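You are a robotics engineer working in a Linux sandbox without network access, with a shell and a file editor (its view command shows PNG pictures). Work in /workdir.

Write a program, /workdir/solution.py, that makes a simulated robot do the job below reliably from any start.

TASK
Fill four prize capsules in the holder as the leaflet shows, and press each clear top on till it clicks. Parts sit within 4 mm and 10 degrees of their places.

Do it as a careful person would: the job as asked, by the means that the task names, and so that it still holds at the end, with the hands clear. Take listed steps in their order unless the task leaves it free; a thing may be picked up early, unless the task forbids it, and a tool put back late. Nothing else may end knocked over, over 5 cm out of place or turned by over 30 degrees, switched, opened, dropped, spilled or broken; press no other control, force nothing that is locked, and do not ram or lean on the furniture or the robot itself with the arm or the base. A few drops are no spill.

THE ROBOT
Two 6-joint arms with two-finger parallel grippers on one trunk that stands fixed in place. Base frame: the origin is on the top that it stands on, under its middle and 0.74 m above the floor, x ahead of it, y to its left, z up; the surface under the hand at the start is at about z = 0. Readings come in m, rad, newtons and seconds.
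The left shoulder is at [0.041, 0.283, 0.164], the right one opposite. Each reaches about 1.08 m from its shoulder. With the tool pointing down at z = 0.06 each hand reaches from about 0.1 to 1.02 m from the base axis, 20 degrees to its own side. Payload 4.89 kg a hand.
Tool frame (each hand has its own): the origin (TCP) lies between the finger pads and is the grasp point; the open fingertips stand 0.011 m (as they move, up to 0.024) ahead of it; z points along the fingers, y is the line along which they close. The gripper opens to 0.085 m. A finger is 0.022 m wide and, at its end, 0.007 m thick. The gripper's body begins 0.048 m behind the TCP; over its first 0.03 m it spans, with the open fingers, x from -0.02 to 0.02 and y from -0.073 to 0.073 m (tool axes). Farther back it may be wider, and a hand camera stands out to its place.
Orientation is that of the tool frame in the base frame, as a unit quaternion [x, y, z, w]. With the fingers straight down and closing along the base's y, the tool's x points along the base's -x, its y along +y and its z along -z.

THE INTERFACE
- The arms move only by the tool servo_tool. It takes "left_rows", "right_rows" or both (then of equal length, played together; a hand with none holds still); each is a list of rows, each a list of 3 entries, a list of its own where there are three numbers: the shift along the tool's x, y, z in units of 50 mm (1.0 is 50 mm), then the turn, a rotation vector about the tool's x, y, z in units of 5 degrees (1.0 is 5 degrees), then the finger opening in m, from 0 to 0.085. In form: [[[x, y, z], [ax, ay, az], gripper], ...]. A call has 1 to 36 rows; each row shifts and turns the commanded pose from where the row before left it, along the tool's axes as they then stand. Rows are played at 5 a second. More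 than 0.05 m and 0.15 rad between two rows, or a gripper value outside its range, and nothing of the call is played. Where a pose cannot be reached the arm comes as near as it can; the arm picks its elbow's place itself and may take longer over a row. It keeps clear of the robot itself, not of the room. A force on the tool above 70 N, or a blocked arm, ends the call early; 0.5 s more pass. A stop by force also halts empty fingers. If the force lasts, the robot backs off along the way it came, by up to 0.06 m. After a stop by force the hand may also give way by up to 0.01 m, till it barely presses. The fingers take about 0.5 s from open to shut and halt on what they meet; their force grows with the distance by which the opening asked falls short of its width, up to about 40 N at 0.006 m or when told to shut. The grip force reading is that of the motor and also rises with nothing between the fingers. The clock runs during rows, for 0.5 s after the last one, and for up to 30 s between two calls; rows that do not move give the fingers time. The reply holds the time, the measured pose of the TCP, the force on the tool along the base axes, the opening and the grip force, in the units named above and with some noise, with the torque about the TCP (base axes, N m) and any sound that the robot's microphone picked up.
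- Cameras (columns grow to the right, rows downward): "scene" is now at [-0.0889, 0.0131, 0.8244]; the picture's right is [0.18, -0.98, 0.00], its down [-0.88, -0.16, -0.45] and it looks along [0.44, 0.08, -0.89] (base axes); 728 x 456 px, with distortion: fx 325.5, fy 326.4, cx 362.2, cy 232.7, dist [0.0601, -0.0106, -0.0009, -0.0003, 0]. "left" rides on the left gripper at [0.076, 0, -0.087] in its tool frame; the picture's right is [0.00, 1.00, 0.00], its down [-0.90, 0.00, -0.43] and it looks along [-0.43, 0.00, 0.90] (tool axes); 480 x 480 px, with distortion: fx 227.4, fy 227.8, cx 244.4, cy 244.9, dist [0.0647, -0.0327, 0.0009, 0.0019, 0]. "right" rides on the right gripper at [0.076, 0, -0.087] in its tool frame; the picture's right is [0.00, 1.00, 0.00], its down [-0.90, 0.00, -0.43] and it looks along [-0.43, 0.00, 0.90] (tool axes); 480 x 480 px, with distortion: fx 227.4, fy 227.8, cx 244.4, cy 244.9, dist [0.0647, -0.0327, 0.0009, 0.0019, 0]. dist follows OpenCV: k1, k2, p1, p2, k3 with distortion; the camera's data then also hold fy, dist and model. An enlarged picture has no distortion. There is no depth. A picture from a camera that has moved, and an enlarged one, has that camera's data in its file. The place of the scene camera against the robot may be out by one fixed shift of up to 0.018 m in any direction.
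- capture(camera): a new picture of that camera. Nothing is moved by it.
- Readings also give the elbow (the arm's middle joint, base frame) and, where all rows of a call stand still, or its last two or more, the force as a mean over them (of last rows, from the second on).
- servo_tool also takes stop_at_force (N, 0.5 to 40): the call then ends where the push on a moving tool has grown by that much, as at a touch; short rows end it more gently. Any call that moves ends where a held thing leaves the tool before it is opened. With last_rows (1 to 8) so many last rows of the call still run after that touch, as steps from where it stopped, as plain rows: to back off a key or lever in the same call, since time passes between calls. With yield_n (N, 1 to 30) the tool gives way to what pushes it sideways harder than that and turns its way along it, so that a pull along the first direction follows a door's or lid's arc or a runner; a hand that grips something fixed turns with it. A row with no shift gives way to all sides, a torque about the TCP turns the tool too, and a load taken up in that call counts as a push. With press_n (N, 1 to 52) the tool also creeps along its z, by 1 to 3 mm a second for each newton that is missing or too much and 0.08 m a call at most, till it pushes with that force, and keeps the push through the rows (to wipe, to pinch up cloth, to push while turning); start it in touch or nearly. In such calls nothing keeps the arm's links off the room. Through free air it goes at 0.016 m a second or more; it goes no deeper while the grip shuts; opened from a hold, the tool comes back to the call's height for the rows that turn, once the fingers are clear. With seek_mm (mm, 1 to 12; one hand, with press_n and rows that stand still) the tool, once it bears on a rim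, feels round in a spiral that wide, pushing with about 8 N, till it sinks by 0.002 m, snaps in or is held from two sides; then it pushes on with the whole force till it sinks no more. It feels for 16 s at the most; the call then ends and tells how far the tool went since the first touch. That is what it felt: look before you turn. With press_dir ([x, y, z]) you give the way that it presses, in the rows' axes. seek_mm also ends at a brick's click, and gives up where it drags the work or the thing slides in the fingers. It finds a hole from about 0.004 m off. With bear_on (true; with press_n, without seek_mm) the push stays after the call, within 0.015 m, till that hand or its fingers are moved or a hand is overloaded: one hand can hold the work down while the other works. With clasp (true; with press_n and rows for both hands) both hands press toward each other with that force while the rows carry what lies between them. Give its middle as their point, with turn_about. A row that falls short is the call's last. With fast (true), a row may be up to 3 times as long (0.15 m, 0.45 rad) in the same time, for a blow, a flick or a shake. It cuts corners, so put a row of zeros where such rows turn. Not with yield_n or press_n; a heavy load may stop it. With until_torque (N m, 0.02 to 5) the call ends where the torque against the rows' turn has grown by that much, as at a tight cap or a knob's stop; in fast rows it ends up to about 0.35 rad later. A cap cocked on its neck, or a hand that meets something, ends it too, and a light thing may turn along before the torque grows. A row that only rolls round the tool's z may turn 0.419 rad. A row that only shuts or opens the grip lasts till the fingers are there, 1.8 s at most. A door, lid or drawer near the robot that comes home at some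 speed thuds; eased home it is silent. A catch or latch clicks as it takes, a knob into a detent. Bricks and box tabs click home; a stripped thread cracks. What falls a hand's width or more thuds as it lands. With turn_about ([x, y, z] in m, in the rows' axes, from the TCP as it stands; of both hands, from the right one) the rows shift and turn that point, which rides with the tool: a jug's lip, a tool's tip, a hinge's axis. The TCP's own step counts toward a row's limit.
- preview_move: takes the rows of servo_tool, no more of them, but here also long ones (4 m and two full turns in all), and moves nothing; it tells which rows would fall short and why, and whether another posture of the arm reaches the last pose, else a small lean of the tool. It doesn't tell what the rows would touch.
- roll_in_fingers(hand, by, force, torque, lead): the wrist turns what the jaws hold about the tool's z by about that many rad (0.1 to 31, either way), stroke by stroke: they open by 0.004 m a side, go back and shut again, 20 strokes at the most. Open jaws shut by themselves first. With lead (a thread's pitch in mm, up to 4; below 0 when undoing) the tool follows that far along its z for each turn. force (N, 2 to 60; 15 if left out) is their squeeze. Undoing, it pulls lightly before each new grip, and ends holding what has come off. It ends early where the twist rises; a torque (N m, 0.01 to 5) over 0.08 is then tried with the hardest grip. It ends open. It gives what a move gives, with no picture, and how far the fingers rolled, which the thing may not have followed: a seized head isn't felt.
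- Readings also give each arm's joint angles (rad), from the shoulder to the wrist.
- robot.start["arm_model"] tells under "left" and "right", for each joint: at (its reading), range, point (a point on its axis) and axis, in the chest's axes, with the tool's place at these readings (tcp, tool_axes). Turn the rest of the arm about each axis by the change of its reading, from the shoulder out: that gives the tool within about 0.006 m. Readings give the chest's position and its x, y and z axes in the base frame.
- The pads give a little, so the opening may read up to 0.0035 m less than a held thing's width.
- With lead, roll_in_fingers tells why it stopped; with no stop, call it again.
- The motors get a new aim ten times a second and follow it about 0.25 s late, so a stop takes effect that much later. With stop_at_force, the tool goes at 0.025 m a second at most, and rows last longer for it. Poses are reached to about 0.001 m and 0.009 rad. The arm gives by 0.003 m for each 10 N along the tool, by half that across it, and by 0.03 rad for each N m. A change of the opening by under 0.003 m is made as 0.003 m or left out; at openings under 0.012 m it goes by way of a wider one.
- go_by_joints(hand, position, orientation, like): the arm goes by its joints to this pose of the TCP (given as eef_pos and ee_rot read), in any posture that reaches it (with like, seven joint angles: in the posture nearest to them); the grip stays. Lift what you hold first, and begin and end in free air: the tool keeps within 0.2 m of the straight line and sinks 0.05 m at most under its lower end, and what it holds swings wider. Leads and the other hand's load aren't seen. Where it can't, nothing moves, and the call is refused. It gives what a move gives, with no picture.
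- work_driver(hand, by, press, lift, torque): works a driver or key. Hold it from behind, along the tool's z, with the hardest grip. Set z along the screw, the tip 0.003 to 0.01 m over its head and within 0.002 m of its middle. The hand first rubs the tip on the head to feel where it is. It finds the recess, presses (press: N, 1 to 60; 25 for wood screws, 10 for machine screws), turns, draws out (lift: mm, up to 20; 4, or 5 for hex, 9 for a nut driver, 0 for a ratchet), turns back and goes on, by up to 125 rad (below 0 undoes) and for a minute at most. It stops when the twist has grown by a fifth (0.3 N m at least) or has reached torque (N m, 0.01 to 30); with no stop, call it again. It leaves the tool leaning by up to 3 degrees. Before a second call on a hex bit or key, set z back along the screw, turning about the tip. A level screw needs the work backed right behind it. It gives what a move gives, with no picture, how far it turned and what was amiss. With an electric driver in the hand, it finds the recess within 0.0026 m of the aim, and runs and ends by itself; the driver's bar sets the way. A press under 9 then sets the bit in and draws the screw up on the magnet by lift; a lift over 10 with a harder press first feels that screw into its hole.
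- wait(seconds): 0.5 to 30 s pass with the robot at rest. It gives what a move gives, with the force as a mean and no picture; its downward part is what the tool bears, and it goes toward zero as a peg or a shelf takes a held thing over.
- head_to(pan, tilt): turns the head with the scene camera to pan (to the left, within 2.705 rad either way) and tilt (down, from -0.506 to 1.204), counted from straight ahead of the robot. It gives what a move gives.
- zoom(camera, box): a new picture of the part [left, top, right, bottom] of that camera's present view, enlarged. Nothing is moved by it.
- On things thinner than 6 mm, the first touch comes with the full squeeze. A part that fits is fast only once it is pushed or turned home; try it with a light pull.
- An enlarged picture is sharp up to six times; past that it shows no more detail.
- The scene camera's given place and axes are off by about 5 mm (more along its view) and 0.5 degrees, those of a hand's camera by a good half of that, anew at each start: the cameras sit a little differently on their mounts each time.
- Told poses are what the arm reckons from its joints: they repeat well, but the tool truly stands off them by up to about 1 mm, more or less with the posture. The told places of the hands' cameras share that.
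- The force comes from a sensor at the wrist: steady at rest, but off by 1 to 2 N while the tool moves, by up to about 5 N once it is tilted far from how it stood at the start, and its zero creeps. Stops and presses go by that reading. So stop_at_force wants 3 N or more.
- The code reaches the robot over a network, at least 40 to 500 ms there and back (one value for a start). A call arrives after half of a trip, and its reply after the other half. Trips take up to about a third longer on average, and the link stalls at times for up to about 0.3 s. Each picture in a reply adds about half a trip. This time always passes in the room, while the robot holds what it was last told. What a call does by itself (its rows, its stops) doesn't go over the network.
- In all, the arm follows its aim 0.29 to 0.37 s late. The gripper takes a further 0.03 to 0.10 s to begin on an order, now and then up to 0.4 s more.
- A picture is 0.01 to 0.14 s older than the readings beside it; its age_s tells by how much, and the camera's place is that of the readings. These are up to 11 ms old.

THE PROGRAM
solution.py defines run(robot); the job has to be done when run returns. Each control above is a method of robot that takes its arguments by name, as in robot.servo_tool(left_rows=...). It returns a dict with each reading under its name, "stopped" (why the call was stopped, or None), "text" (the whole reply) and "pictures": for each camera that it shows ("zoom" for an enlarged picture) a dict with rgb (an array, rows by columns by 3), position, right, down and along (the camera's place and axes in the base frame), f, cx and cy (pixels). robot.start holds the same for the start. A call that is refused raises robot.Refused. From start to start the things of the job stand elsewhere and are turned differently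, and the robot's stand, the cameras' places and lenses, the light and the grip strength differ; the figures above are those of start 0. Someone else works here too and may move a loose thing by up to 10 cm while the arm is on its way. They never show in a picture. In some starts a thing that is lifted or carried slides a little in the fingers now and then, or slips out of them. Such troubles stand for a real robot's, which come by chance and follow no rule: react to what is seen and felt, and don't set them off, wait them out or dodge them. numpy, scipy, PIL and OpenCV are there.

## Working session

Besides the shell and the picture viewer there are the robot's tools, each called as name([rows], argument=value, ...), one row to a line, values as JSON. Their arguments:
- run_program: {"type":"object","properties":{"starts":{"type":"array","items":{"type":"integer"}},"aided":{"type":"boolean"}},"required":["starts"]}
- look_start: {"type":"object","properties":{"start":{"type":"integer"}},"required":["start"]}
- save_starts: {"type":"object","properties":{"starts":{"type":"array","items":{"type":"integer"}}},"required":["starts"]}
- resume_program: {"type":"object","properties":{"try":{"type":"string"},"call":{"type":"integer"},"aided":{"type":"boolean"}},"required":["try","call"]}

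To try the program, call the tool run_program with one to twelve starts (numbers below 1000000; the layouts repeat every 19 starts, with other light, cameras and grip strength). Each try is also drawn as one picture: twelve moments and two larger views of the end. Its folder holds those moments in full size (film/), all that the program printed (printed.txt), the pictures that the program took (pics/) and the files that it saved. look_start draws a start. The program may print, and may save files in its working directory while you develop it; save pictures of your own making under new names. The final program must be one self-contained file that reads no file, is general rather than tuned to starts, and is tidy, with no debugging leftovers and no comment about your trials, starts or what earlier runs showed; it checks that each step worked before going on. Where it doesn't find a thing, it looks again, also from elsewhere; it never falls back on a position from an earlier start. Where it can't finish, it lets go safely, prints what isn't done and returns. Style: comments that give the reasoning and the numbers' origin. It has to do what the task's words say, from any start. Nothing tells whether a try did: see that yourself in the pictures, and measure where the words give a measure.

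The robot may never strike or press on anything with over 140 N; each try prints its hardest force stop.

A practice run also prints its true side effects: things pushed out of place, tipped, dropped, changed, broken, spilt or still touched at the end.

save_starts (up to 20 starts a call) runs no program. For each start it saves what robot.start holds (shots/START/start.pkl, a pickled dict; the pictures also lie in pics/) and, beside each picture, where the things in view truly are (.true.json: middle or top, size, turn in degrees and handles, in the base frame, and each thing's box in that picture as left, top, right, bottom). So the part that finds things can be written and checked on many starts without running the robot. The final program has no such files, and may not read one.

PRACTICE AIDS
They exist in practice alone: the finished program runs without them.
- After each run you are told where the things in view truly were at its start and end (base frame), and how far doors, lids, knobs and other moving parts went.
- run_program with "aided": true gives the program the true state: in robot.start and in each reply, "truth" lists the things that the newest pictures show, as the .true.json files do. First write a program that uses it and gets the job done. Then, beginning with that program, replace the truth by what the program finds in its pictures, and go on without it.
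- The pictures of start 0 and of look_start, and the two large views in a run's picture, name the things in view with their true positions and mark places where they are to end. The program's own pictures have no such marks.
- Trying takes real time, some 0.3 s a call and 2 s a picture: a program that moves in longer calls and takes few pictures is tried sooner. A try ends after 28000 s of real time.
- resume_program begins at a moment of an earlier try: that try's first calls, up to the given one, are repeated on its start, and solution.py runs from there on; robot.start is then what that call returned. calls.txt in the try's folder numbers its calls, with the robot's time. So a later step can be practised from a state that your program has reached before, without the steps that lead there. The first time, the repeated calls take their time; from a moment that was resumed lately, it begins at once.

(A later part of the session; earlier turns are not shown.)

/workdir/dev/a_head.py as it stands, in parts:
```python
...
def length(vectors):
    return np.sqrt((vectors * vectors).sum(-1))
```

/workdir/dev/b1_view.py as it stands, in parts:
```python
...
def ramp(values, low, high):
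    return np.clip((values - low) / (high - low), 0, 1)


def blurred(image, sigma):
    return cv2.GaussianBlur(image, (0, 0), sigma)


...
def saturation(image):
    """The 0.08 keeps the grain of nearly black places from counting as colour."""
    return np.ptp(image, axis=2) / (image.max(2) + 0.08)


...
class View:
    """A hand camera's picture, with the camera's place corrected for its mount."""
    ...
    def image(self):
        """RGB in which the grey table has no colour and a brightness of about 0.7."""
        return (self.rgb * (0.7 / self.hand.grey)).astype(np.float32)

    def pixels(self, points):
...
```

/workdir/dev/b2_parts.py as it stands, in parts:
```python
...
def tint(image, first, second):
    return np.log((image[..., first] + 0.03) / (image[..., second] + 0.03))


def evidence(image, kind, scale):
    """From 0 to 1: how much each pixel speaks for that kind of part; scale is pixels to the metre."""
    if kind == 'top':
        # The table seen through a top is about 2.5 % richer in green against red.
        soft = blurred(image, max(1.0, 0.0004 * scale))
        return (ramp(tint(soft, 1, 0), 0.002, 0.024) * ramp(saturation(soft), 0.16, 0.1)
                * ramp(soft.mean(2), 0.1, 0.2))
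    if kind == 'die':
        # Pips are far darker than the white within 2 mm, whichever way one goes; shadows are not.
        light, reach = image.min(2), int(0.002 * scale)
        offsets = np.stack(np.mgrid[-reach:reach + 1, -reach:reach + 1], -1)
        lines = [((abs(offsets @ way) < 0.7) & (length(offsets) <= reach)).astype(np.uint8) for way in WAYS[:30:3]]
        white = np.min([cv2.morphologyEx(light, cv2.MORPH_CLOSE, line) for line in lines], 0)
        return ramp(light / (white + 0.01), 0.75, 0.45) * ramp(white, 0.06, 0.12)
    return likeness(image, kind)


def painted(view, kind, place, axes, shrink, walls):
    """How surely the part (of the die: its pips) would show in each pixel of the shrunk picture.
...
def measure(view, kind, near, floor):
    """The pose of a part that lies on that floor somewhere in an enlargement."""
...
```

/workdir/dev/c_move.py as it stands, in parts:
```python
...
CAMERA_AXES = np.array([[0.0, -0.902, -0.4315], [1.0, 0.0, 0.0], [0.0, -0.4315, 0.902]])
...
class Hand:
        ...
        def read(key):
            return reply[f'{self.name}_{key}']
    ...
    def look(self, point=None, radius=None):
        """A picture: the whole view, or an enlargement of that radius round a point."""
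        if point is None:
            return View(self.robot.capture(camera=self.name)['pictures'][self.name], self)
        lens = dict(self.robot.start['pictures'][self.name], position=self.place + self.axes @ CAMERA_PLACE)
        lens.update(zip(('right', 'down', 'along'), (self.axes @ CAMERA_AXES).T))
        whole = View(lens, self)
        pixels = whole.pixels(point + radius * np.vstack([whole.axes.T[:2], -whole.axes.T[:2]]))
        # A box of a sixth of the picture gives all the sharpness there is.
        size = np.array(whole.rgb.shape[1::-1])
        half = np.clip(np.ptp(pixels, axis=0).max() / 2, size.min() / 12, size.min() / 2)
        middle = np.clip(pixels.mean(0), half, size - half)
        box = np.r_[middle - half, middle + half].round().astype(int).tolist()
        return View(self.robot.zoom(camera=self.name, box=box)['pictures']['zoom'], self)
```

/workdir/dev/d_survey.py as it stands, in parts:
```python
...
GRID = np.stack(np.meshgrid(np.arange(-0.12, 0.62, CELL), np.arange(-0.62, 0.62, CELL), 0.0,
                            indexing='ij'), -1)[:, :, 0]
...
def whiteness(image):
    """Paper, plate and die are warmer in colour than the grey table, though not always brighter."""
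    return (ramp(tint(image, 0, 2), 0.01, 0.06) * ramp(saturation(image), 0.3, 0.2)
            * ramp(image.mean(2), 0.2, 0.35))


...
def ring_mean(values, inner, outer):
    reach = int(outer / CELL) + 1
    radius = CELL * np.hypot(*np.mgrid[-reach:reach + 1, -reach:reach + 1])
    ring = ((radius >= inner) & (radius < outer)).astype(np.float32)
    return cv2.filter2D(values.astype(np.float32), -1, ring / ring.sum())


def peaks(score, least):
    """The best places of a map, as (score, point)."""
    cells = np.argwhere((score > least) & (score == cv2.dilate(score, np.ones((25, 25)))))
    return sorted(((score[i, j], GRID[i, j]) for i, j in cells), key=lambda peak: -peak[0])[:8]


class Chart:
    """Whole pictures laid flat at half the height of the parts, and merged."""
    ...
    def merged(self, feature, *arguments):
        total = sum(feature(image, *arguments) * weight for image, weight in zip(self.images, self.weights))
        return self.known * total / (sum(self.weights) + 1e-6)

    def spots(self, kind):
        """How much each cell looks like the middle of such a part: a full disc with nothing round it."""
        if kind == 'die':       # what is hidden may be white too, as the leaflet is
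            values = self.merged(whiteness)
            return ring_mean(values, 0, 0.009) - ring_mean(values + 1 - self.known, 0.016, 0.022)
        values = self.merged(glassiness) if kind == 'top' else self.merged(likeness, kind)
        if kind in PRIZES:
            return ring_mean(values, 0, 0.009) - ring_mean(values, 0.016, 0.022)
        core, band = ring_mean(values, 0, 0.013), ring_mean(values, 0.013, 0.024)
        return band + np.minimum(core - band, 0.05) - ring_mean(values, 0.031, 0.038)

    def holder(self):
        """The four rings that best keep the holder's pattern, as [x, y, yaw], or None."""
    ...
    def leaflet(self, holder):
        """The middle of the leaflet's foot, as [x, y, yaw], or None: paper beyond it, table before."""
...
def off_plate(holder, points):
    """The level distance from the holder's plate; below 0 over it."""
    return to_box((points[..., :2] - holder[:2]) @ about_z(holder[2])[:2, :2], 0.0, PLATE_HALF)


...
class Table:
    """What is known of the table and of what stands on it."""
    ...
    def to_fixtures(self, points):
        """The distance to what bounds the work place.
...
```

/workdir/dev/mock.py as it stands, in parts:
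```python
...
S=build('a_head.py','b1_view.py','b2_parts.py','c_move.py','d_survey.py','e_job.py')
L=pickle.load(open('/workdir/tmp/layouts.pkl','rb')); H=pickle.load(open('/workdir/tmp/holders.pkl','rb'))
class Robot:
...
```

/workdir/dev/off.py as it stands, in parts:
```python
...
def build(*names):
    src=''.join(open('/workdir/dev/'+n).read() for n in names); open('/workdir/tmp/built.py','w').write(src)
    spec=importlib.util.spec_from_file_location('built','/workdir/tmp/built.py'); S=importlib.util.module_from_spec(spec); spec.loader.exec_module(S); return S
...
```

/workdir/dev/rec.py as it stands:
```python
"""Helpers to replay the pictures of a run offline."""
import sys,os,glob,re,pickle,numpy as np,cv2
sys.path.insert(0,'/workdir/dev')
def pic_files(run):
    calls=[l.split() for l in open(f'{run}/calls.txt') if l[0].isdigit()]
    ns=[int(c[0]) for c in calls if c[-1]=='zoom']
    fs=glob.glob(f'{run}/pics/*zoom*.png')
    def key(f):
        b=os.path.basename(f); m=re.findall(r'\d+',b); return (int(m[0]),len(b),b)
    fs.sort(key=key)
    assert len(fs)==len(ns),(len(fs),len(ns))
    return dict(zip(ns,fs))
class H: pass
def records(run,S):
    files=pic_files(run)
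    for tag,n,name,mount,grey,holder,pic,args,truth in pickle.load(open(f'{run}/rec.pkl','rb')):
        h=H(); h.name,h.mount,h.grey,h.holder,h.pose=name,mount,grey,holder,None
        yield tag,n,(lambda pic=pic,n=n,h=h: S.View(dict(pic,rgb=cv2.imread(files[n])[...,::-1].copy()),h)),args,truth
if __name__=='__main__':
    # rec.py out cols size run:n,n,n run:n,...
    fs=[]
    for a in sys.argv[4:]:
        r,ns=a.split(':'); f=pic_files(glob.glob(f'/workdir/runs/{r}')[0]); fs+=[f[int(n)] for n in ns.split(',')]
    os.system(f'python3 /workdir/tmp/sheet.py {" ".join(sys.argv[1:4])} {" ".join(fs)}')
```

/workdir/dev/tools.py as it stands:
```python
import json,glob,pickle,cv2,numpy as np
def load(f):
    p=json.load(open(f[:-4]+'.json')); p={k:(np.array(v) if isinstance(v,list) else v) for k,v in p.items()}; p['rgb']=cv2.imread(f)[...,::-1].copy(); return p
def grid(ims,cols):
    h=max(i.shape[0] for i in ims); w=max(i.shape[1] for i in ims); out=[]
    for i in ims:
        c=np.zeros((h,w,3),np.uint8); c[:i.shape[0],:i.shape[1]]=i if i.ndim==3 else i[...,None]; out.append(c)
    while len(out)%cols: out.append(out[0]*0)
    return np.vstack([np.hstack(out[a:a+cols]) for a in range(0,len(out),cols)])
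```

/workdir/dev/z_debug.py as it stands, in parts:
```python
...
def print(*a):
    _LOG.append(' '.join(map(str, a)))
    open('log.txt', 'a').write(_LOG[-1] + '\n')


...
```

```bash
cd /workdir && for f in runs/024_*/log.txt; do echo $f; grep -E "^missed|slipped|DROP|no grip| lie " $f | awk '/ lie /{k=$4; e=$0; next} /DROP/{match($0,/gap0.: [0-9.]+, .gap.: [0-9.]+, .sq.: [0-9.]+/); t=substr($0,RSTART,RLENGTH); gsub(/[a-z0-9]*.: /,"",t); gsub(/[ \x27]/,"",t); printf "%s:%s ", substr(k,1,1), t; next} {printf "[%s %s] ", substr(k,1,1), $1=="missed"?$2:$3}'; echo; done; grep -m3 -B3 -A5 "missed 0.012" runs/024_start12/log.txt | cut -c1-140
```

```text
runs/024_start0/log.txt
h:0.0139,0.0139,17.9 h:0.0139,0.0139,18.5 h:0.0145,0.0145,19.0 h:0.0145,0.0145,18.8 h:0.0149,0.0149,19.5 h:0.0145,0.0145,19.2 h:0.0152,0.0149,18.8 h:0.0149,0.0149,19.1 h:0.0145,0.0145,18.8 [h ] h:0.0139,0.0135,19.8 h:0.0145,0.0145,19.2 h:0.0145,0.0145,19.1 h:0.0139,0.0139,18.2 h:0.0139,0.0139,17.9 h:0.0139,0.0139,17.2 h:0.0145,0.0145,19.2 s:0.0172,0.0172,23.1 s:0.0168,0.0168,23.4 s:0.0165,0.0165,23.8 s:0.0158,0.0158,16.9 s:0.0165,0.0165,22.5 s:0.0165,0.0165,22.6 f:0.0172,0.0172,23.6 f:0.0158,0.0158,18.2 f:0.0172,0.0172,22.9 [f ] f:0.0155,0.0155,18.8 f:0.0182,0.0182,27.5 [f ] f:0.0175,0.0175,27.3 
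runs/024_start12/log.txt
[h 0.0132] [h 0.012] [h 0.0117] [h 0.0123] [h 0.0117] [h 0.0129] [h 0.0132] [h 0.0132] [h 0.0132] [h 0.0129] [h 0.0132] [h slipped] [h 0.0129] [h 0.0129] [h 0.0129] [h 0.0084] [h 0.0129] [h 0.0123] [h 0.0123] [h 0.0135] [h 0.0132] [h slipped] [h slipped] [h slipped] [h 0.0123] [h 0.0129] [h 0.0132] [h slipped] [h slipped] [h ] [h 0.0132] [h 0.0129] [h 0.012] [h ] [h 0.012] [h slipped] [h ] [h slipped] [h 0.0123] [h 0.0168] [h 0.012] [h 0.0117] [h 0.0132] [h 0.0129] [h 0.012] [h 0.012] [h 0.0117] [h 0.012] [h 0.012] [h 0.012] [h 0.012] [h 0.012] [h ] [h 0.0132] [h 0.0132] [h 0.0108] [h 0.0123] [h 0.012] [h 0.0132] s:0.0171,0.0171,17.5 s:0.0165,0.0165,17.2 s:0.0168,0.0168,17.8 s:0.0177,0.0177,17.5 s:0.0168,0.0168,17.8 [s slipped] s:0.0165,0.0165,16.9 f:0.0165,0.0165,17.5 [f slipped] f:0.0165,0.0165,17.0 f:0.0165,0.0165,16.9 f:0.0168,0.0168,17.4 f:0.0165,0.0165,17.6 f:0.0159,0.0159,16.4 
runs/024_start23/log.txt
[h 0.0116] h:0.0136,0.0136,18.1 h:0.0139,0.0139,17.6 h:0.0143,0.0143,19.0 h:0.0139,0.0139,17.6 h:0.0139,0.0136,17.2 h:0.0143,0.0143,17.1 h:0.0136,0.0136,17.9 [h 0.0119] h:0.0136,0.0136,17.8 h:0.015,0.015,18.7 h:0.0136,0.0136,19.3 h:0.0139,0.0139,17.7 h:0.0139,0.0139,17.7 [h ] [h 0.0119] h:0.0136,0.0136,18.9 h:0.0139,0.0136,18.6 [h slipped] h:0.0143,0.0143,17.3 h:0.0136,0.0136,17.9 s:0.0167,0.0167,18.5 s:0.0167,0.0167,18.5 s:0.0167,0.0167,18.5 s:0.0173,0.0173,18.8 s:0.0173,0.0173,18.3 s:0.0173,0.0173,18.3 f:0.0173,0.0173,18.1 f:0.0167,0.0167,18.0 f:0.0173,0.0173,18.7 [f 0.0129] [f ] f:0.0156,0.0156,16.5 f:0.0156,0.0156,18.9 f:0.016,0.016,18.2 
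[85 152s] note 1 top(0.37,-0.38)1.2 top(0.24,0.13)1.1 top(0.35,-0.26)1.1 blue(0.17,0.01)1.0 green(0.40,0.04)1.0 yellow(0.28,0.23)0.9 die(0.3
[88 156s]  lie heart r [0.258, -0.158, 0.007] q 0.97 err [0.5, -0.1, -0.0] yaw 0 tilt 0/0
[92 163s]   servo {} stopped in row 3 (right hand): the held thing left the tool; the commanded pose is now the [0.2674, -0.1722, 0.0341] [-
missed 0.012
[92 163s] RECOVER [0.267, -0.172, 0.034, 2.019, 0.0] stopped in row 3 (right hand): the held thing left the tool; the commanded pose is now 
[97 169s] note 1 top(0.37,-0.38)1.2 top(0.24,0.13)1.1 top(0.35,-0.26)1.1 blue(0.17,0.01)1.0 yellow(0.28,0.23)0.9 die(0.39,0.12)0.9 flower(0.
[100 173s]  lie heart r [0.243, -0.126, 0.008] q 0.96 err [0.3, -0.4, 0.0] yaw 1 tilt 0/0
missed 0.0117
[106 185s] RECOVER [0.254, -0.14, 0.034, 2.091, 0.0] 
[111 191s] note 1 top(0.37,-0.38)1.2 top(0.24,0.13)1.1 top(0.35,-0.26)1.1 blue(0.17,0.01)1.0 yellow(0.28,0.23)0.9 die(0.39,0.12)0.9 flower(0
[114 194s]  lie heart r [0.239, -0.122, 0.008] q 0.96 err [1.0, 0.2, 0.0] yaw -0 tilt 0/0
[118 202s]   servo {} stopped in row 3 (right hand): the held thing left the tool; the commanded pose is now the [0.2511, -0.1341, 0.0344] [
missed 0.0123
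[118 202s] RECOVER [0.251, -0.134, 0.034, 2.225, 0.0] stopped in row 3 (right hand): the held thing left the tool; the commanded pose is now
[123 208s] note 1 top(0.37,-0.38)1.2 top(0.24,0.13)1.1 top(0.35,-0.26)1.1 blue(0.17,0.01)1.0 yellow(0.28,0.23)0.9 flower(0.31,0.40)0.9 pink(
[126 212s]  lie heart r [0.237, -0.117, 0.008] q 0.97 err [0.9, 0.1, 0.0] yaw 1 tilt 0/0
[130 219s]   servo {} stopped in row 2 (right hand): the held thing left the tool; the commanded pose is now the [0.2474, -0.1297, 0.0341] [
missed 0.0117
[130 219s] RECOVER [0.247, -0.13, 0.034, 2.173, 0.0] stopped in row 2 (right hand): the held thing left the tool; the commanded pose is now 
[135 225s] note 1 top(0.37,-0.38)1.2 top(0.24,0.13)1.1 top(0.35,-0.26)1.1 blue(0.17,0.01)1.0 yellow(0.28,0.23)0.9 flower(0.31,0.40)0.9 pink(
[138 229s]  lie heart r [0.222, -0.097, 0.008] q 0.97 err [0.5, -0.2, 0.0] yaw 0 tilt 0/0
missed 0.0129
[142 237s] RECOVER [0.234, -0.11, 0.034, 2.216, 0.0] 
[147 243s] note 1 top(0.37,-0.38)1.2 top(0.24,0.13)1.1 top(0.35,-0.26)1.1 yellow(0.28,0.23)0.9 flower(0.31,0.40)0.9 pink(0.11,0.10)0.7 top(0
[150 247s]  lie heart r [0.22, -0.095, 0.008] q 0.96 err [0.4, 0.2, 0.0] yaw -0 tilt 0/0
missed 0.0132
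[154 255s] RECOVER [0.232, -0.108, 0.034, 2.207, 0.0] 
```

```bash
cd /workdir && L=runs/021_start5/log.txt; grep -m1 " note 8" $L | cut -c1-420; echo; grep -n -B6 -A8 "met something" $L | cut -c1-250 | head -18; echo ...; awk -F'[][ ]' '$2>=395 && $2<=560' $L | cut -c1-260 | head -36; python3 - <<'E'
import pickle
r=pickle.load(open('/workdir/runs/021_start5/rec.pkl','rb'))
seen={}
for x in r[:8]:
    for t in x[-1]:
        if 'top' in t['name'] or 'cup' in t['name']: seen[(t['name'][8:],tuple(round(c,2) for c in t['centre'][:2]))]=x[1]
print(seen)
E
```

```text
[55 91s] note 8 top(0.30,-0.14)1.1 top(0.46,-0.25)1.1 top(0.25,-0.28)1.0 yellow(0.44,0.18)1.0 heart(0.42,-0.05)1.0 blue(0.11,0.02)0.9 top(0.25,0.19)0.8 green(0.10,0.19)0.8 star(0.35,-0.04)0.8 top(-0.10,0.02)0.7 pink(0.21,0.32)0.7 flower(0.32,0.21)0.7 top(0.42,0.01)0.5

34-[153 256s] pick pink left [0.221, 0.318, 0.031, 1.92, -0.4]
35-[159 267s]  held pink q 0.70 moved [0.0, 0.7, -0.1] err [-0.4, 0.1, 0.5] tilt 0/0 | exp err [0.2, 0.4, 0.4] tilt 0/0 gap 0.0493 20.1
36-[159 267s]  aside -0.4
37-[164 277s]  put short 4.6 [0.4, -0.0, 4.6] [0.281, 0.278, 0.03, 1.92, -0.4]
38-[169 284s]  lie pink l [0.28, 0.283, 0.014] q 0.76 err [-1.1, -0.1, 0.0] tilt 0/0
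39-[169 284s] pick pink left [0.28, 0.283, 0.032, 1.92, 0.0]
40:pink: the fingers met something on their way to the pink
41-[172 290s] RECOVER [0.28, 0.283, 0.035, 1.92, 0.0] stopped in row 4 (left hand): the force on the tool changed by as much as was asked; the c
42-[177 296s] note 1 top(0.30,-0.14)1.1 top(0.46,-0.25)1.1 top(0.25,-0.28)1.0 heart(0.42,-0.05)1.0 star(0.35,-0.04)0.8 top(-0.10,0.02)0.7 top(0.42,0.01)0.5 top(0.25,0.19)1.1 pink(0.28,0.28)1.0 flower(0.32,0.21)0.8
43-[180 300s]  lie pink l [0.28, 0.283, 0.014] q 0.77 err [-1.1, -0.1, 0.0] tilt 0/0
44-[180 300s] pick pink left [0.28, 0.283, 0.032, 1.571, 0.0]
45:pink: the fingers met something on their way to the pink
46-[183 307s] RECOVER [0.281, 0.283, 0.036, 1.571, 0.0] stopped in row 5 (left hand): the force on the tool changed by as much as was asked; the c
47-[188 313s] note 1 top(0.30,-0.14)1.1 top(0.46,-0.25)1.1 top(0.25,-0.28)1.0 heart(0.42,-0.05)1.0 star(0.35,-0.04)0.8 top(-0.10,0.02)0.7 top(0.42,0.01)0.5 top(0.25,0.19)1.1 pink(0.28,0.28)1.0 flower(0.32,0.21)0.8 die(0.32,0.30)0.5
48-[191 317s]  lie pink l [0.28, 0.283, 0.014] q 0.82 err [-1.1, -0.3, 0.0] tilt 0/0
49-[191 317s] pick pink left [0.28, 0.283, 0.032, 1.222, 0.0]
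50-[197 328s]  held pink q 0.63 moved [0.2, 0.8, -0.5] err [-1.3, -0.1, 0.2] tilt 0/0 | exp err [-0.5, -0.2, -0.2] tilt 0/0 gap 0.0496 20.6
51-[200 332s]  held pink q 0.62 moved [-0.1, 0.1, -0.2] err [-0.7, -0.5, 0.7] tilt 0/0 | exp err [-0.7, -0.6, 0.5] tilt 0/0 gap 0.0496 20.5
...
[399 639s]   servo {'press_n': 15}  [0.3307, 0.0922, 0.0806] [-2.6, 0.3, 13.9]
[399 639s]   TEXT heard: snap
[405 649s]  lie top r [0.247, -0.282, 0.014] q 0.53 err [0.9, -0.8, 0.0] tilt 0/0
[405 649s] pick top right [0.246, -0.282, 0.025, 0.0, 0.2]
[411 661s]  held top q 0.87 moved [1.3, -0.5, -1.5] err [-0.5, -1.1, 1.7] tilt 1/0 | exp err [0.5, -0.5, -0.0] tilt 0/0 gap 0.0507 16.9
[411 661s]  aside 0.2
[416 671s]  put short 0.2 [0.1, -0.1, 0.1] [0.259, -0.262, 0.024, 0.0, 0.2]
[421 677s]  lie top r [0.26, -0.263, 0.014] q 0.44 err [1.6, -1.1, 0.0] tilt 0/0
[421 677s] RECOVER [0.258, -0.263, 0.073, 0.0, 0.0] 
[424 680s] note 1 top(0.46,-0.25)1.1 top(-0.10,0.02)0.7 top(0.42,0.01)0.5 top(0.26,-0.26)1.0
[427 684s]  lie top r [0.469, -0.251, 0.014] q 0.24 err [7.1, -0.8, 0.0] tilt 0/0
[427 684s] RECOVER [0.462, -0.248, 0.072, 0.0, 0.0] 
[430 686s] note 1 top(-0.10,0.02)0.7 top(0.42,0.01)0.5 top(0.26,-0.26)1.0 top(0.46,-0.25)1.0
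[436 702s]  lie top l [-0.131, -0.083, 0.014] q 0.00 err [-389.2, 178.8, 0.0] tilt 0/0
[436 702s] RECOVER [-0.109, 0.052, 0.065, -4.363, 0.6] 
[440 707s] note 1 top(0.42,0.01)0.5 top(0.26,-0.26)1.0 top(0.46,-0.25)1.0 top(-0.12,-0.12)0.9 top(-0.06,-0.11)0.6 top(-0.01,-0.11)0.5
[446 725s]  lie top r [-0.07, -0.218, 0.014] q 0.00 err [-328.4, 43.9, 0.0] tilt 0/0
[446 725s] RECOVER [-0.117, -0.123, 0.074, 0.0, 0.0] 
[449 728s] note 1 top(0.42,0.01)0.5 top(0.26,-0.26)1.0 top(0.46,-0.25)1.0
[452 733s]  lie top r [0.407, -0.072, 0.014] q 0.00 err [74.7, -80.3, -30.0] tilt 0/0
[452 733s] RECOVER [0.418, 0.008, 0.072, -0.349, 0.0] 
[455 736s] note 1 top(0.26,-0.26)1.0 top(0.46,-0.25)1.0
[458 740s]  lie top r [0.26, -0.264, 0.014] q 0.45 err [1.5, -1.6, 0.0] tilt 0/0
[458 740s] RECOVER [0.258, -0.262, 0.073, -0.349, 0.0] 
[461 743s] note 1 top(0.46,-0.25)1.0 top(0.26,-0.26)1.0
[464 747s]  lie top r [0.48, -0.258, 0.014] q 0.25 err [17.7, -8.3, 0.0] tilt 0/0
[464 747s] RECOVER [0.462, -0.252, 0.074, -0.349, 0.0] 
[467 749s] note 1 top(0.26,-0.26)1.0 top(0.46,-0.25)1.0
[493 780s] note 8 top(0.46,-0.25)1.0 top(0.26,-0.26)1.0 top(-0.10,0.02)0.8 top(-0.10,0.09)0.4
[497 794s]  lie top l [-0.128, -0.085, 0.014] q 0.00 err [-385.8, 177.1, 0.0] tilt 0/0
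[497 794s] RECOVER [-0.113, 0.053, 0.067, -4.363, 0.6] 
[501 798s] note 1 top(0.46,-0.25)1.0 top(0.26,-0.26)1.0 top(-0.07,-0.12)0.7
[507 817s]  lie top r [-0.072, -0.193, 0.014] q 0.00 err [-330.2, 68.5, 0.0] tilt 0/0
[507 817s] RECOVER [-0.071, -0.117, 0.073, 0.0, 0.0] 
[511 828s] note 1 top(0.46,-0.25)1.0 top(0.26,-0.26)1.0
[537 860s] note 8 top(0.46,-0.25)1.0 top(0.26,-0.26)1.0 top(-0.10,0.02)0.9 top(-0.06,0.21)0.5 top(0.06,0.16)0.5 top(-0.10,0.09)0.5
{('cup', (0.22, 0.32)): 100, ('cup', (0.12, 0.03)): 100, ('cup', (0.43, 0.18)): 100, ('cup', (0.1, 0.18)): 64, ('top', (0.3, -0.14)): 100, ('top', (0.25, -0.28)): 100, ('top', (0.25, 0.19)): 100, ('top', (0.46, -0.25)): 100, ('cup', (0.13, 0.16)): 80, ('cup', (0.33, 0.01)): 100}
```

```bash
cd /workdir && awk -F'[][ ]' '($2>=245 && $2<=300)' runs/021_start7/log.txt | cut -c1-200; echo; awk -F'[][ ]' '($2>=268 && $2<=420)' runs/021_start2/log.txt | cut -c1-170 | grep -v "put short"
```

```text
[248 352s]  cup pink [-0.4, -0.3] err [-0.9, -0.2, 0.0] tilt 0/0
[251 355s]  lie heart r [0.419, -0.243, 0.008] q 0.96 err [-0.9, 0.4, 0.0] yaw 1 tilt 0/0
[251 355s] pick heart right [0.419, -0.24, 0.034, -0.04, 0.0]
[257 366s]  held heart q 0.87 moved [0.6, -0.3, -0.1] err [-1.2, -0.8, 0.1] yaw 1 tilt 0/0 | exp err [-0.6, -0.5, 0.0] yaw -0 tilt 0/0 gap 0.0208 17.6
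[259 368s]   servo {} stopped in row 9 (right hand): the held thing left the tool; the commanded pose is now the [0.2655, -0.1742, 0.0765] [-0.3, -0.1, -0.4]
[259 368s] RECOVER [0.266, -0.174, 0.076, -0.618, 0.009] stopped in row 9 (right hand): the held thing left the tool; the commanded pose is now the
[262 370s] note 1 top(0.27,-0.42)1.0 top(0.42,-0.00)0.9 flower(0.20,-0.03)0.8 die(0.16,0.09)0.5 top(0.19,-0.29)1.0 top(0.29,-0.28)1.0 star(0.19,-0.41)1.0 heart(0.20,-0.22)1.0
[265 374s]  lie heart r [0.2, -0.216, 0.01] q 0.97 err [-1.4, -0.4, -0.2] yaw -164 tilt 90/90
[268 376s]  lie heart r [0.2, -0.217, 0.01] q 0.98 err [-0.7, -0.7, -0.2] yaw -164 tilt 90/90
[271 379s]  lie heart r [0.2, -0.216, 0.01] q 0.97 err [-1.2, -0.4, -0.2] yaw -164 tilt 90/90
[271 379s] pick heart right [0.2, -0.216, 0.031, -0.275, -0.0]
[276 388s]   servo {} stopped in row 2 (right hand): the force on the tool passed its limit at 70 N (the reading [0.2002, -0.2163, 0.0353] [-0.2, 0.9, 7.3]
[276 388s] RECOVER [0.2, -0.216, 0.035, -0.275, -0.0] stopped in row 2 (right hand): the force on the tool passed its limit at 70 N (the reading
[281 394s] note 1 top(0.27,-0.42)1.0 top(0.42,-0.00)0.9 die(0.16,0.09)0.5 top(0.29,-0.28)1.1 top(0.19,-0.29)1.0 star(0.19,-0.41)1.0 heart(0.20,-0.21)1.0 flower(0.20,-0.03)0.9 top(0.39,-0.00)0.5
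[284 397s]  lie heart r [0.2, -0.216, 0.01] q 0.97 err [-1.1, -0.4, -0.2] yaw -164 tilt 90/90
[287 401s]  lie heart r [0.2, -0.216, 0.01] q 0.98 err [-0.7, -0.2, -0.2] yaw -164 tilt 90/90
[287 401s] pick heart right [0.216, -0.221, 0.028, -0.28, 0.75]
[293 411s]  held heart q 0.86 moved [0.4, -0.2, 0.1] err [-0.2, 0.2, -0.4] yaw 92 tilt 90/90 | exp err [0.2, 0.2, -0.6] yaw 27 tilt 90/90 gap 0.0231 22.2
[293 411s]  aside -0.55
[298 422s]  put short 0.6 [-0.0, -0.3, 0.6] [0.12, -0.156, 0.029, -0.175, -0.55]

[274 454s] note 12 top(0.31,-0.20)1.0 top(0.06,-0.23)1.0 top(0.05,-0.13)1.0 top(0.39,-0.31)1.0 star(0.26,-0.10)1.0 flower(0.15,0.13)0.8 die(0.40,-0.22)0.5
[277 464s]  lie die r [0.42, -0.194, 0.009] q 0.06 err [367.2, -117.9, 0.0] yaw 30 tilt 0/0
[277 464s] RECOVER [0.404, -0.227, 0.079, 1.571, -0.2] 
[280 468s] note 1 top(0.06,-0.23)1.0 top(0.05,-0.13)1.0 flower(0.15,0.13)0.8 top(0.31,-0.20)1.1 top(0.38,-0.31)1.1 star(0.26,-0.10)1.0 die(0.41,-0.22)0.6
[306 501s] note 8 top(0.38,-0.31)1.0 top(0.31,-0.20)1.0 top(0.05,-0.13)1.0 top(0.06,-0.22)1.0 star(0.26,-0.10)1.0 flower(0.15,0.13)0.6
[345 559s] note 12 top(0.31,-0.20)1.0 top(0.06,-0.22)1.0 top(0.05,-0.13)1.0 top(0.39,-0.31)1.0 star(0.26,-0.10)1.0 flower(0.15,0.13)0.8 die(0.05,-0.08)0.7 die(0.41,-0.22)
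[348 570s]  lie die r [0.053, -0.076, 0.009] q 0.82 err [-0.2, 0.4, 0.0] yaw -0 tilt 0/0
[348 570s] pick die right [0.052, -0.08, 0.029, 1.396, -0.2]
[354 582s]  held die q 0.59 moved [-0.5, -0.5, 0.3] err [0.7, 0.6, -0.3] yaw -2 tilt 4/1 | exp err [0.1, 0.1, -0.1] yaw -15 tilt 0/1 gap 0.0181 16.9
[354 582s]  aside -0.2
[356 587s]   servo {} stopped in row 10 (right hand): the held thing left the tool; the commanded pose is now th [0.2184, -0.1817, 0.072] [0.1, 0.4, -0.2]
[356 587s] RECOVER [0.218, -0.182, 0.072, 2.269, -0.2] stopped in row 10 (right hand): the held thing left the tool; the commanded pose is now th
[359 589s] note 1 top(0.05,-0.13)1.0 top(0.39,-0.31)1.0 flower(0.15,0.13)0.8 die(0.41,-0.22)0.5 top(0.06,-0.22)1.1 top(0.31,-0.20)1.1 star(0.26,-0.10)1.0 die(0.19,-0.22)0
[362 594s]  lie die r [0.189, -0.216, 0.009] q 0.80 err [0.7, 0.5, 0.0] yaw -100 tilt 90/90
[362 594s] pick die right [0.188, -0.212, 0.029, 1.745, 0.2]
[368 606s]  held die q 0.79 moved [0.1, -0.4, -0.1] err [0.5, 0.9, -0.1] yaw -173 tilt 91/90 | exp err [0.0, 0.9, -0.2] yaw 13 tilt 90/90 gap 0.0181 17.2
[368 606s]  aside 0.2
[378 625s]  lie die r [0.216, -0.178, 0.009] q 0.86 err [0.2, 1.0, -0.0] yaw -150 tilt 90/90
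[378 625s] pick die right [0.227, -0.184, 0.029, 2.618, -0.55]
[386 641s]  held die q 0.86 moved [-0.5, -0.8, -0.0] err [0.2, 0.7, -0.2] yaw 148 tilt 90/90 | exp err [0.1, -0.2, -0.5] yaw 30 tilt 90/90 gap 0.0181 17.1
[386 641s]  aside 0.75
[398 668s]  lie die r [0.217, -0.178, 0.009] q 0.89 err [-0.4, -0.1, 0.0] yaw 0 tilt 0/0
[398 668s] pick die right [0.217, -0.178, 0.037, 0.002, 0.0]
[404 680s]  held die q 0.88 moved [-0.8, 0.2, -0.1] err [-0.0, 0.4, -0.1] yaw 0 tilt 1/0 | exp err [-0.8, 0.2, -0.2] yaw 0 tilt 0/0 gap 0.0181 18.3
[407 684s]  held die q 0.81 moved [-0.1, -0.2, 0.1] err [0.2, 0.0, 0.1] yaw -0 tilt 3/0 | exp err [0.1, 0.3, 0.3] yaw -0 tilt 1/0 gap 0.0181 17.4
[415 696s]  lie die r [0.146, 0.043, 0.021] q 0.87 err [-0.6, 0.6, -0.0] yaw -1 tilt 0/0
[415 696s]  cup pink [-0.5, -0.7] err [-0.4, 0.0, 0.0] tilt 0/0
[415 696s]  nudge [-1.8, -0.2] 1
```

```bash
cd /workdir && python3 dev/rec.py tmp/a.png 4 330 021_start5:405,421,427,169 && cat tmp/t4.py | head -50; cat tmp/r1.py; ls runs/021_start5/pics | head -12; ls shots | tr '\n' ' '
```

```text
import sys; sys.path.insert(0,'dev')
from off import *
S=build('a_head.py','b1_view.py','b2_parts.py','c_move.py','d_survey.py')
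L=pickle.load(open('tmp/layouts.pkl','rb'))
class R: start=pickle.load(open('shots/0/start.pkl','rb'))
POSES=([.3,.4,.24,0,.45],[.47,.38,.27,0,.2],[.44,.1,.27,0,.2],[.24,.14,.24,0,.45])
for run in sys.argv[1:]:
    st=int(run.split('start')[1]); T=S.Table(R); O=[]; t0=time.time()
    for h in T.hands:
        ps=[load(f) for f in sorted(glob.glob(f'{run}/pics/*_{h.name}.png'))[1:5]]
        h.grey=np.median(np.concatenate([p['rgb'][:270].reshape(-1,3) for p in ps]),0)
        for p,q in zip(ps,POSES): h.pose=np.array(q)*[1,h.side,1,1,1]; O.append(S.View(p,h))
    C=S.Chart(O,T); t1=time.time(); T.holder=C.holder(); t2=time.time(); T.leaflet=C.leaflet(T.holder); t3=time.time(); T.note(O)
    a=[a for a in L[st%19] if a['name']=='leaflet'][0]; y=np.radians(a['yaw']+90)
    print(run,T.holder,'leaf',T.leaflet-np.r_[np.array(a['centre'][:2])-.0965*S.heading(y)[:2],y],np.diff([t0,t1,t2,t3,time.time()]).round(1))
    line=''
    for k in S.MODELS:
        out=[]
        for t in T.loose:
            if t.kind!=k: continue
            nm='cup' if k in S.RINGS else k[:3] if k!='die' else 'dice'
            d=min([np.hypot(*(t.place[:2]-a['centre'][:2])) for a in L[st%19] if nm in a['name']]+[1])
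            out.append(f'{t.score:.2f}:{d*1e3:.0f}' if d<.015 else f'{t.score:.2f}@({t.place[0]:.2f},{t.place[1]:.2f})')
        line+=f' {k} '+' '.join(out)+' |'
    print('   ',line)
# replay prize fits of runs: r1.py tag maxcount runs...
import sys; sys.path.insert(0,'/workdir/dev')
from off import *; import rec
S=build('a_head.py','b1_view.py','b2_parts.py')
def diff(kind,r,truth):
    name='cup' if kind in S.RINGS else 'dice' if kind=='die' else kind
    c=[a for a in truth if name in a['name']]
    if not c: return 'no truth'
    t=min(c,key=lambda a:np.linalg.norm(np.array(a['centre'])-r.place)); c=np.array(t['centre']); c[2]=np.mean(t['foot_top_z']); y=np.radians(t['yaw']+90)
    if kind in('star','flower') and t['tilt']<20: c=c-0.0011*S.heading(np.array(y))
    return f"err {np.round((r.place-c)*1e3,1).tolist()} yaw {np.degrees(S.wrapped(S.yaw_of(r.axes)-y,S.MODELS[kind].period or 1e-9)):.0f} tilt {np.degrees(np.arccos(np.clip(r.axes[2,2],-1,1))):.0f}/{t['tilt']}"
for run in sys.argv[3:]:
    k=0
    for tag,n,view,args,truth in rec.records(run,S):
        if tag=='cup' or args[0] not in S.PRIZES: continue
        t=tag if tag=='held' or args[2]<0.005 else 'in'
        if t!=sys.argv[1]: continue
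        t0=time.time(); r=(S.measure if tag=='lie' else S.measure_held)(view(),*args)
        print(n,t,args[0],f'q {r.quality:.2f}',diff(args[0],r,truth),f'{time.time()-t0:.1f}s'); k+=1
        if k>=int(sys.argv[2]): break
000_left.json
000_left.png
000_right.json
000_right.png
000_scene.json
000_scene.png
006_left.json
006_left.png
010_left.json
010_left.png
013_left.json
013_left.png
0 1 10 11 12 13 14 15 16 17 18 2 3 4 5 6 7 8 9 
```

View /workdir/tmp/a.png

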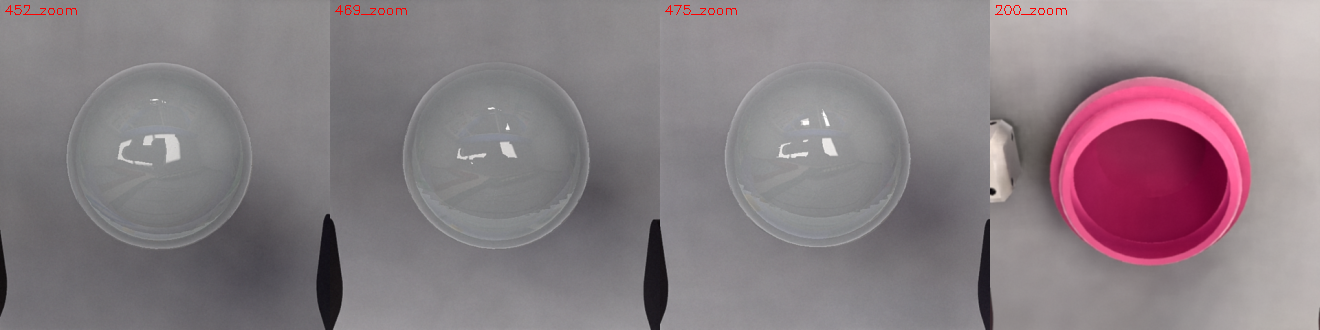

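```bash
cd /workdir && cat dev/off.py; cat > tmp/t7.py <<'E'
import sys; sys.path.insert(0,'/workdir/dev')
from off import *; import rec
S=build('a_head.py','b1_view.py','b2_parts.py')
for run in sorted(glob.glob('/workdir/runs/021_*')):
    out=[]
    for tag,n,view,args,truth in rec.records(run,S):
        if tag!='lie' or args[0]!='top': continue
        v=view(); c=[np.array(a['centre']) for a in truth if 'top' in a['name']]
        if not c: continue
        c=min(c,key=lambda p:np.linalg.norm(p-args[1]))
        if np.linalg.norm(c-args[1])>.03: continue
        m=S.painted(v,'top',c,np.eye(3),1,1)>0
        im=S.blurred(v.image(),2); t=S.tint(im,1,0); t2=(S.tint(im,1,0)+S.tint(im,1,2))/2; ok=(S.saturation(im)<.13)&(im.mean(2)>.2)
        out.append(f"{np.median(t[m])*1e3:.0f}/{np.median(t[~m&ok])*1e3:.0f}±{np.std(t[~m&ok])*1e3:.0f} ({np.median(t2[m])*1e3:.0f}/{np.median(t2[~m&ok])*1e3:.0f}±{np.std(t2[~m&ok])*1e3:.0f})")
    print(run[-7:],' '.join(out[:5]))
E
python3 tmp/t7.py
```

```text
import sys,os,glob,json,pickle,time,importlib.util,numpy as np,cv2
sys.path.insert(0,'/workdir/dev')
from tools import load,grid
np.set_printoptions(suppress=True,linewidth=200,precision=4)
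def build(*names):
    src=''.join(open('/workdir/dev/'+n).read() for n in names); open('/workdir/tmp/built.py','w').write(src)
    spec=importlib.util.spec_from_file_location('built','/workdir/tmp/built.py'); S=importlib.util.module_from_spec(spec); spec.loader.exec_module(S); return S
class FakeHand:
    def __init__(s,side): s.side=side; s.pose=None; s.mount=np.zeros(6); s.grey=np.full(3,180.)
def survey(S,run):
    V=[]
    for side,n in ((1,'left'),(-1,'right')):
        h=FakeHand(side); vs=[S.View(load(f),h) for f in sorted(glob.glob(f'{run}/pics/*_{n}.png'))[1:5]]
        h.grey=np.median(np.concatenate([v.rgb[:270].reshape(-1,3) for v in vs]),0); V+=vs
    return V
_start1 24/-0±6 (7/-10±8) 24/-0±5 (6/-12±6) 20/-8±5 (6/-15±6) 21/-4±4 (7/-9±4) 22/-4±4 (6/-11±6)
start10 25/-3±12 (17/4±8) 24/1±4 (13/-2±4) 21/-6±6 (9/-9±9) 20/-5±5 (10/-8±6) 22/-3±4 (9/-8±6)
start11 25/-1±6 (9/-5±8) 34/6±8 (11/-8±11) 32/5±7 (13/-3±9) 22/-4±6 (8/-15±8) 25/-1±6 (10/-16±14)
start12 27/4±5 (13/-3±5) 27/-0±14 (12/-7±9) 26/1±5 (12/-7±4) 25/-1±5 (10/-7±9)
_start2 26/2±4 (13/-3±5) 27/3±5 (15/0±3) 26/0±5 (14/-1±4) 25/-1±4 (11/-7±5) 26/-0±4 (10/-7±4)
_start3 34/6±4 (18/1±7) 33/5±6 (19/1±6) 29/2±7 (18/-3±9) 27/-2±6 (13/-13±9)
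_start5 8/-18±4 (2/-15±4) 25/0±6 (14/-1±6) 9/-17±6 (1/-17±11) 7/-16±5 (-0/-18±6) 4/-19±8 (-1/-20±8)
_start6 23/-1±5 (13/-1±5) 21/-2±5 (9/-6±5) 23/-1±5 (12/-3±6) 24/-1±4 (11/-7±5) 21/-4±5 (9/-7±5)
_start7 25/2±7 (14/-1±5) 23/-4±7 (19/3±6) 25/3±6 (19/4±5) 27/5±5 (17/-0±5) 24/0±9 (17/-1±7)
_start9 26/-2±5 (14/-1±4) 20/-3±5 (12/-2±4) 18/-6±8 (11/-6±7) 19/-6±7 (7/-12±6) 24/-4±5 (12/-3±5)
```

```bash
cd /workdir && cat > tmp/t8.py <<'E'
# survey replay: t8.py runs...
import sys,re; sys.path.insert(0,'/workdir/dev')
from off import *
S=build('a_head.py','b1_view.py','b2_parts.py','c_move.py','d_survey.py')
L=pickle.load(open('/workdir/tmp/layouts.pkl','rb'))
class R: start=pickle.load(open('/workdir/shots/0/start.pkl','rb'))
def setup(run):
    T=S.Table(R); O=[]; log=open(run+'/log.txt').read()
    for h in T.hands:
        ps=[load(f) for f in sorted(glob.glob(f'{run}/pics/*_{h.name}.png'))[1:5]]
        h.grey=np.median(np.concatenate([p['rgb'][:275].reshape(-1,3) for p in ps]),0)
        h.mount=np.array(eval(re.search(rf'cal {h.name} \d \[.*?\] (\[.*?\])',log).group(1)))/1e3
        for p in ps:
            A=np.column_stack([p[k] for k in('right','down','along')])@S.CAMERA_AXES.T
            h.pose=np.r_[p['position']-A@S.CAMERA_PLACE,np.arctan2(-A[0,1],A[1,1]),np.arctan2(A[2,0],-A[2,2])]; O.append(S.View(p,h))
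    C=S.Chart(O,T); T.holder=C.holder(); T.leaflet=C.leaflet(T.holder)
    return T,O
def truth(run):
    ts={}
    for x in pickle.load(open(run+'/rec.pkl','rb')):
        for t in x[-1]:
            if 'dice' in t['name']: return np.array(t['centre'])
if __name__=='__main__':
  tiles=[]
  for run in sys.argv[1:]:
    T,O=setup(run); C=S.Chart(O,T); d=truth(run); sp=C.spots('die')
    pk=[(round(float(s),2),round(float(np.hypot(*(p-d)[:2]))*1e3),p[:2].round(2).tolist()) for s,p in S.peaks(sp,0.25) if S.off_plate(T.holder,p)>0 and T.to_fixtures(p)>0.004]
    i,j=np.unravel_index(S.length(S.GRID[...,:2]-d[:2]).argmin(),sp.shape)
    print(run[-7:],d[:2],'at',sp[i-3:i+4,j-3:j+4].max().round(2),'known',C.known[i,j].round(2),pk[:4])
    row=[]
    for v in sorted(O,key=lambda v:-C.weights[O.index(v)][i,j])[:3]:
        p=v.pixels(d); row.append(cv2.resize(cv2.getRectSubPix(v.rgb,(40,40),tuple(map(float,p))),(120,120),interpolation=cv2.INTER_CUBIC))
    w=C.merged(S.whiteness)[i-20:i+20,j-20:j+20]; row.append(cv2.resize((np.dstack([w]*3)*255).astype(np.uint8),(120,120)))
    tiles.append(np.vstack(row))
  cv2.imwrite('/workdir/tmp/a.png',np.hstack(tiles)[...,::-1])
E
python3 tmp/t8.py runs/021_*
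```

```text
_start1 [0.252 0.13 ] at 0.78 known 1.0 [(0.78, 3, [0.25, 0.13])]
start10 [0.184 0.187] at 0.7 known 1.0 [(0.7, 1, [0.18, 0.19])]
start11 [0.423 0.107] at 0.9 known 1.0 [(0.9, 1, [0.42, 0.11])]
start12 [0.387 0.122] at 0.92 known 1.0 [(0.92, 1, [0.39, 0.12])]
_start2 [ 0.053 -0.076] at 0.46 known 1.0 []
_start3 [ 0.292 -0.045] at 0.73 known 1.0 [(0.73, 2, [0.29, -0.05])]
_start5 [0.316 0.298] at 0.21 known 1.0 [(0.29, 157, [0.41, 0.17]), (0.26, 138, [0.43, 0.21])]
_start6 [ 0.398 -0.003] at 0.54 known 1.0 [(0.54, 3, [0.4, -0.0]), (0.34, 331, [0.26, 0.29])]
_start7 [0.159 0.094] at 0.49 known 1.0 [(0.49, 3, [0.16, 0.09])]
_start9 [ 0.371 -0.236] at 0.89 known 1.0 [(0.89, 0, [0.37, -0.24])]
```

View /workdir/tmp/a.png

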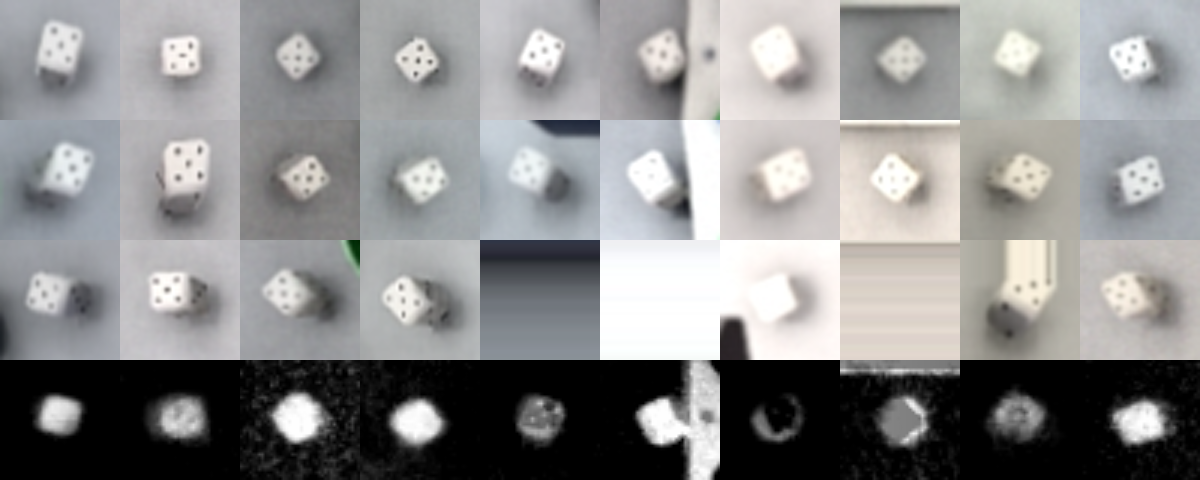

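```bash
cd /workdir && python3 - <<'E'
s=open('dev/d_survey.py').read()
s=s.replace('''    """Paper, plate and die are warmer in colour than the grey table, though not always brighter."""
    return (ramp(tint(image, 0, 2), 0.01, 0.06) * ramp(saturation(image), 0.3, 0.2)
            * ramp(image.mean(2), 0.2, 0.35))
''','''    """Paper is warmer in colour than the grey table, though not always brighter."""
    return (ramp(tint(image, 0, 2), 0.01, 0.06) * ramp(saturation(image), 0.3, 0.2)
            * ramp(image.mean(2), 0.2, 0.35))


def paleness(image):
    """The die is brighter than the 45 mm of table round it, or warmer, and mostly both."""
    around = cv2.medianBlur((image * 160).clip(0, 255).astype(np.uint8), 31) / 160
    ratio = (image + 0.03) / (around + 0.03)
    return (ramp(np.log(ratio.mean(2)) / 0.15 + np.log(ratio[..., 0] / ratio[..., 2]) / 0.08, 0.2, 1.0)
            * ramp(saturation(image), 0.25, 0.15) * ramp(saturation(around), 0.25, 0.15))
''')
s=s.replace("values = self.merged(whiteness)\n            return ring_mean(values, 0, 0.009)","values = self.merged(paleness)\n            return ring_mean(values, 0, 0.009)")
open('dev/d_survey.py','w').write(s)
s=open('dev/b2_parts.py').read()
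s=s.replace('''        soft = blurred(image, max(1.0, 0.0004 * scale))
        return (ramp(tint(soft, 1, 0), 0.002, 0.024) * ramp(saturation(soft), 0.16, 0.1)
                * ramp(soft.mean(2), 0.1, 0.2))
''','''        # It fills under a third of the picture, so the middle of the rest is the table's own tint.
        soft = blurred(image, max(1.0, 0.0004 * scale))
        green, grey = tint(soft, 1, 0), ramp(saturation(soft), 0.16, 0.1) * ramp(soft.mean(2), 0.1, 0.2)
        return grey * ramp(green - np.percentile(green[grey >= grey.mean()], 40), 0.003, 0.022)
''')
open('dev/b2_parts.py','w').write(s)
E
sed -i 's/C.merged(S.whiteness)/C.merged(S.paleness)/' tmp/t8.py; python3 tmp/t8.py runs/021_*; cat > tmp/t7.py <<'E'
import sys; sys.path.insert(0,'/workdir/dev')
from off import *; import rec
S=build('a_head.py','b1_view.py','b2_parts.py')
for run in sys.argv[1:]:
    out=[]
    for tag,n,view,args,truth in rec.records(run,S):
        if tag!='lie' or args[0]!='top': continue
        c=[np.array(a['centre']) for a in truth if 'top' in a['name']]+[np.ones(3)]
        c=min(c,key=lambda p:np.linalg.norm(p-args[1]))
        r=S.measure(view(),*args)
        out.append(f"{r.quality:.2f}:{np.linalg.norm((r.place-c)[:2])*1e3:.1f}{'' if r.axes[2,2]>0 else 'v'}")
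    print(run[-7:],' '.join(out))
E
python3 tmp/t7.py runs/021_*
```

```text
_start1 [0.252 0.13 ] at 0.93 known 1.0 [(0.93, 3, [0.25, 0.13])]
start10 [0.184 0.187] at 0.9 known 1.0 [(0.9, 2, [0.18, 0.19]), (0.61, 331, [-0.09, 0.0])]
start11 [0.423 0.107] at 0.95 known 1.0 [(0.95, 4, [0.42, 0.1])]
start12 [0.387 0.122] at 0.89 known 1.0 [(0.89, 3, [0.39, 0.12])]
_start2 [ 0.053 -0.076] at 0.91 known 1.0 [(0.91, 4, [0.05, -0.08])]
_start3 [ 0.292 -0.045] at 0.87 known 1.0 [(0.87, 2, [0.29, -0.05])]
_start5 [0.316 0.298] at 0.75 known 1.0 [(0.75, 358, [0.08, 0.03]), (0.75, 1, [0.32, 0.3]), (0.68, 377, [0.09, -0.0]), (0.66, 502, [-0.09, -0.0])]
_start6 [ 0.398 -0.003] at 0.71 known 1.0 [(0.71, 2, [0.4, -0.0]), (0.58, 283, [0.4, -0.29]), (0.54, 361, [0.22, -0.32]), (0.53, 244, [0.26, -0.21])]
_start7 [0.159 0.094] at 0.92 known 1.0 [(0.92, 5, [0.15, 0.09]), (0.67, 265, [-0.09, 0.0])]
_start9 [ 0.371 -0.236] at 0.93 known 1.0 [(0.93, 3, [0.37, -0.24])]
_start1 0.78:1.3 0.70:0.4 0.67:0.5 0.75:1.7 0.76:2.0
start10 0.77:1.2 0.75:0.5 0.86:1.1 0.77:1.5 0.78:1.4
start11 0.81:2.6 0.72:1.9 0.79:2.1 0.78:1.6 0.76:1.4
start12 0.75:2.4 0.75:2.0 0.74:2.0 0.76:1.0
_start2 0.75:1.0 0.77:0.5 0.65:1.7 0.78:1.1 0.79:0.1
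_start3 0.76:0.8 0.69:2.0 0.78:1.6 0.80:1.8
_start5 0.78:1.1 0.74:1.0 0.82:1.2 0.73:1.9 0.71:1.2 0.00:418.9 0.00:385.5 0.00:31.2 0.76:2.2 0.76:1.2 0.00:416.3 0.00:419.9 0.00:492.2 0.00:410.2 0.31:38.4
_start6 0.77:2.1 0.75:1.1 0.93:1.4 0.78:1.6 0.77:1.9
_start7 0.72:2.1 0.73:1.0 0.89:1.1 0.68:1.1 0.79:0.3 0.71:0.8
_start9 0.65:2.1 0.73:0.3 0.66:1.3 0.75:2.2 0.66:3.3 0.62:3.2 0.72:2.0 0.69:1.8 0.75:1.3
```

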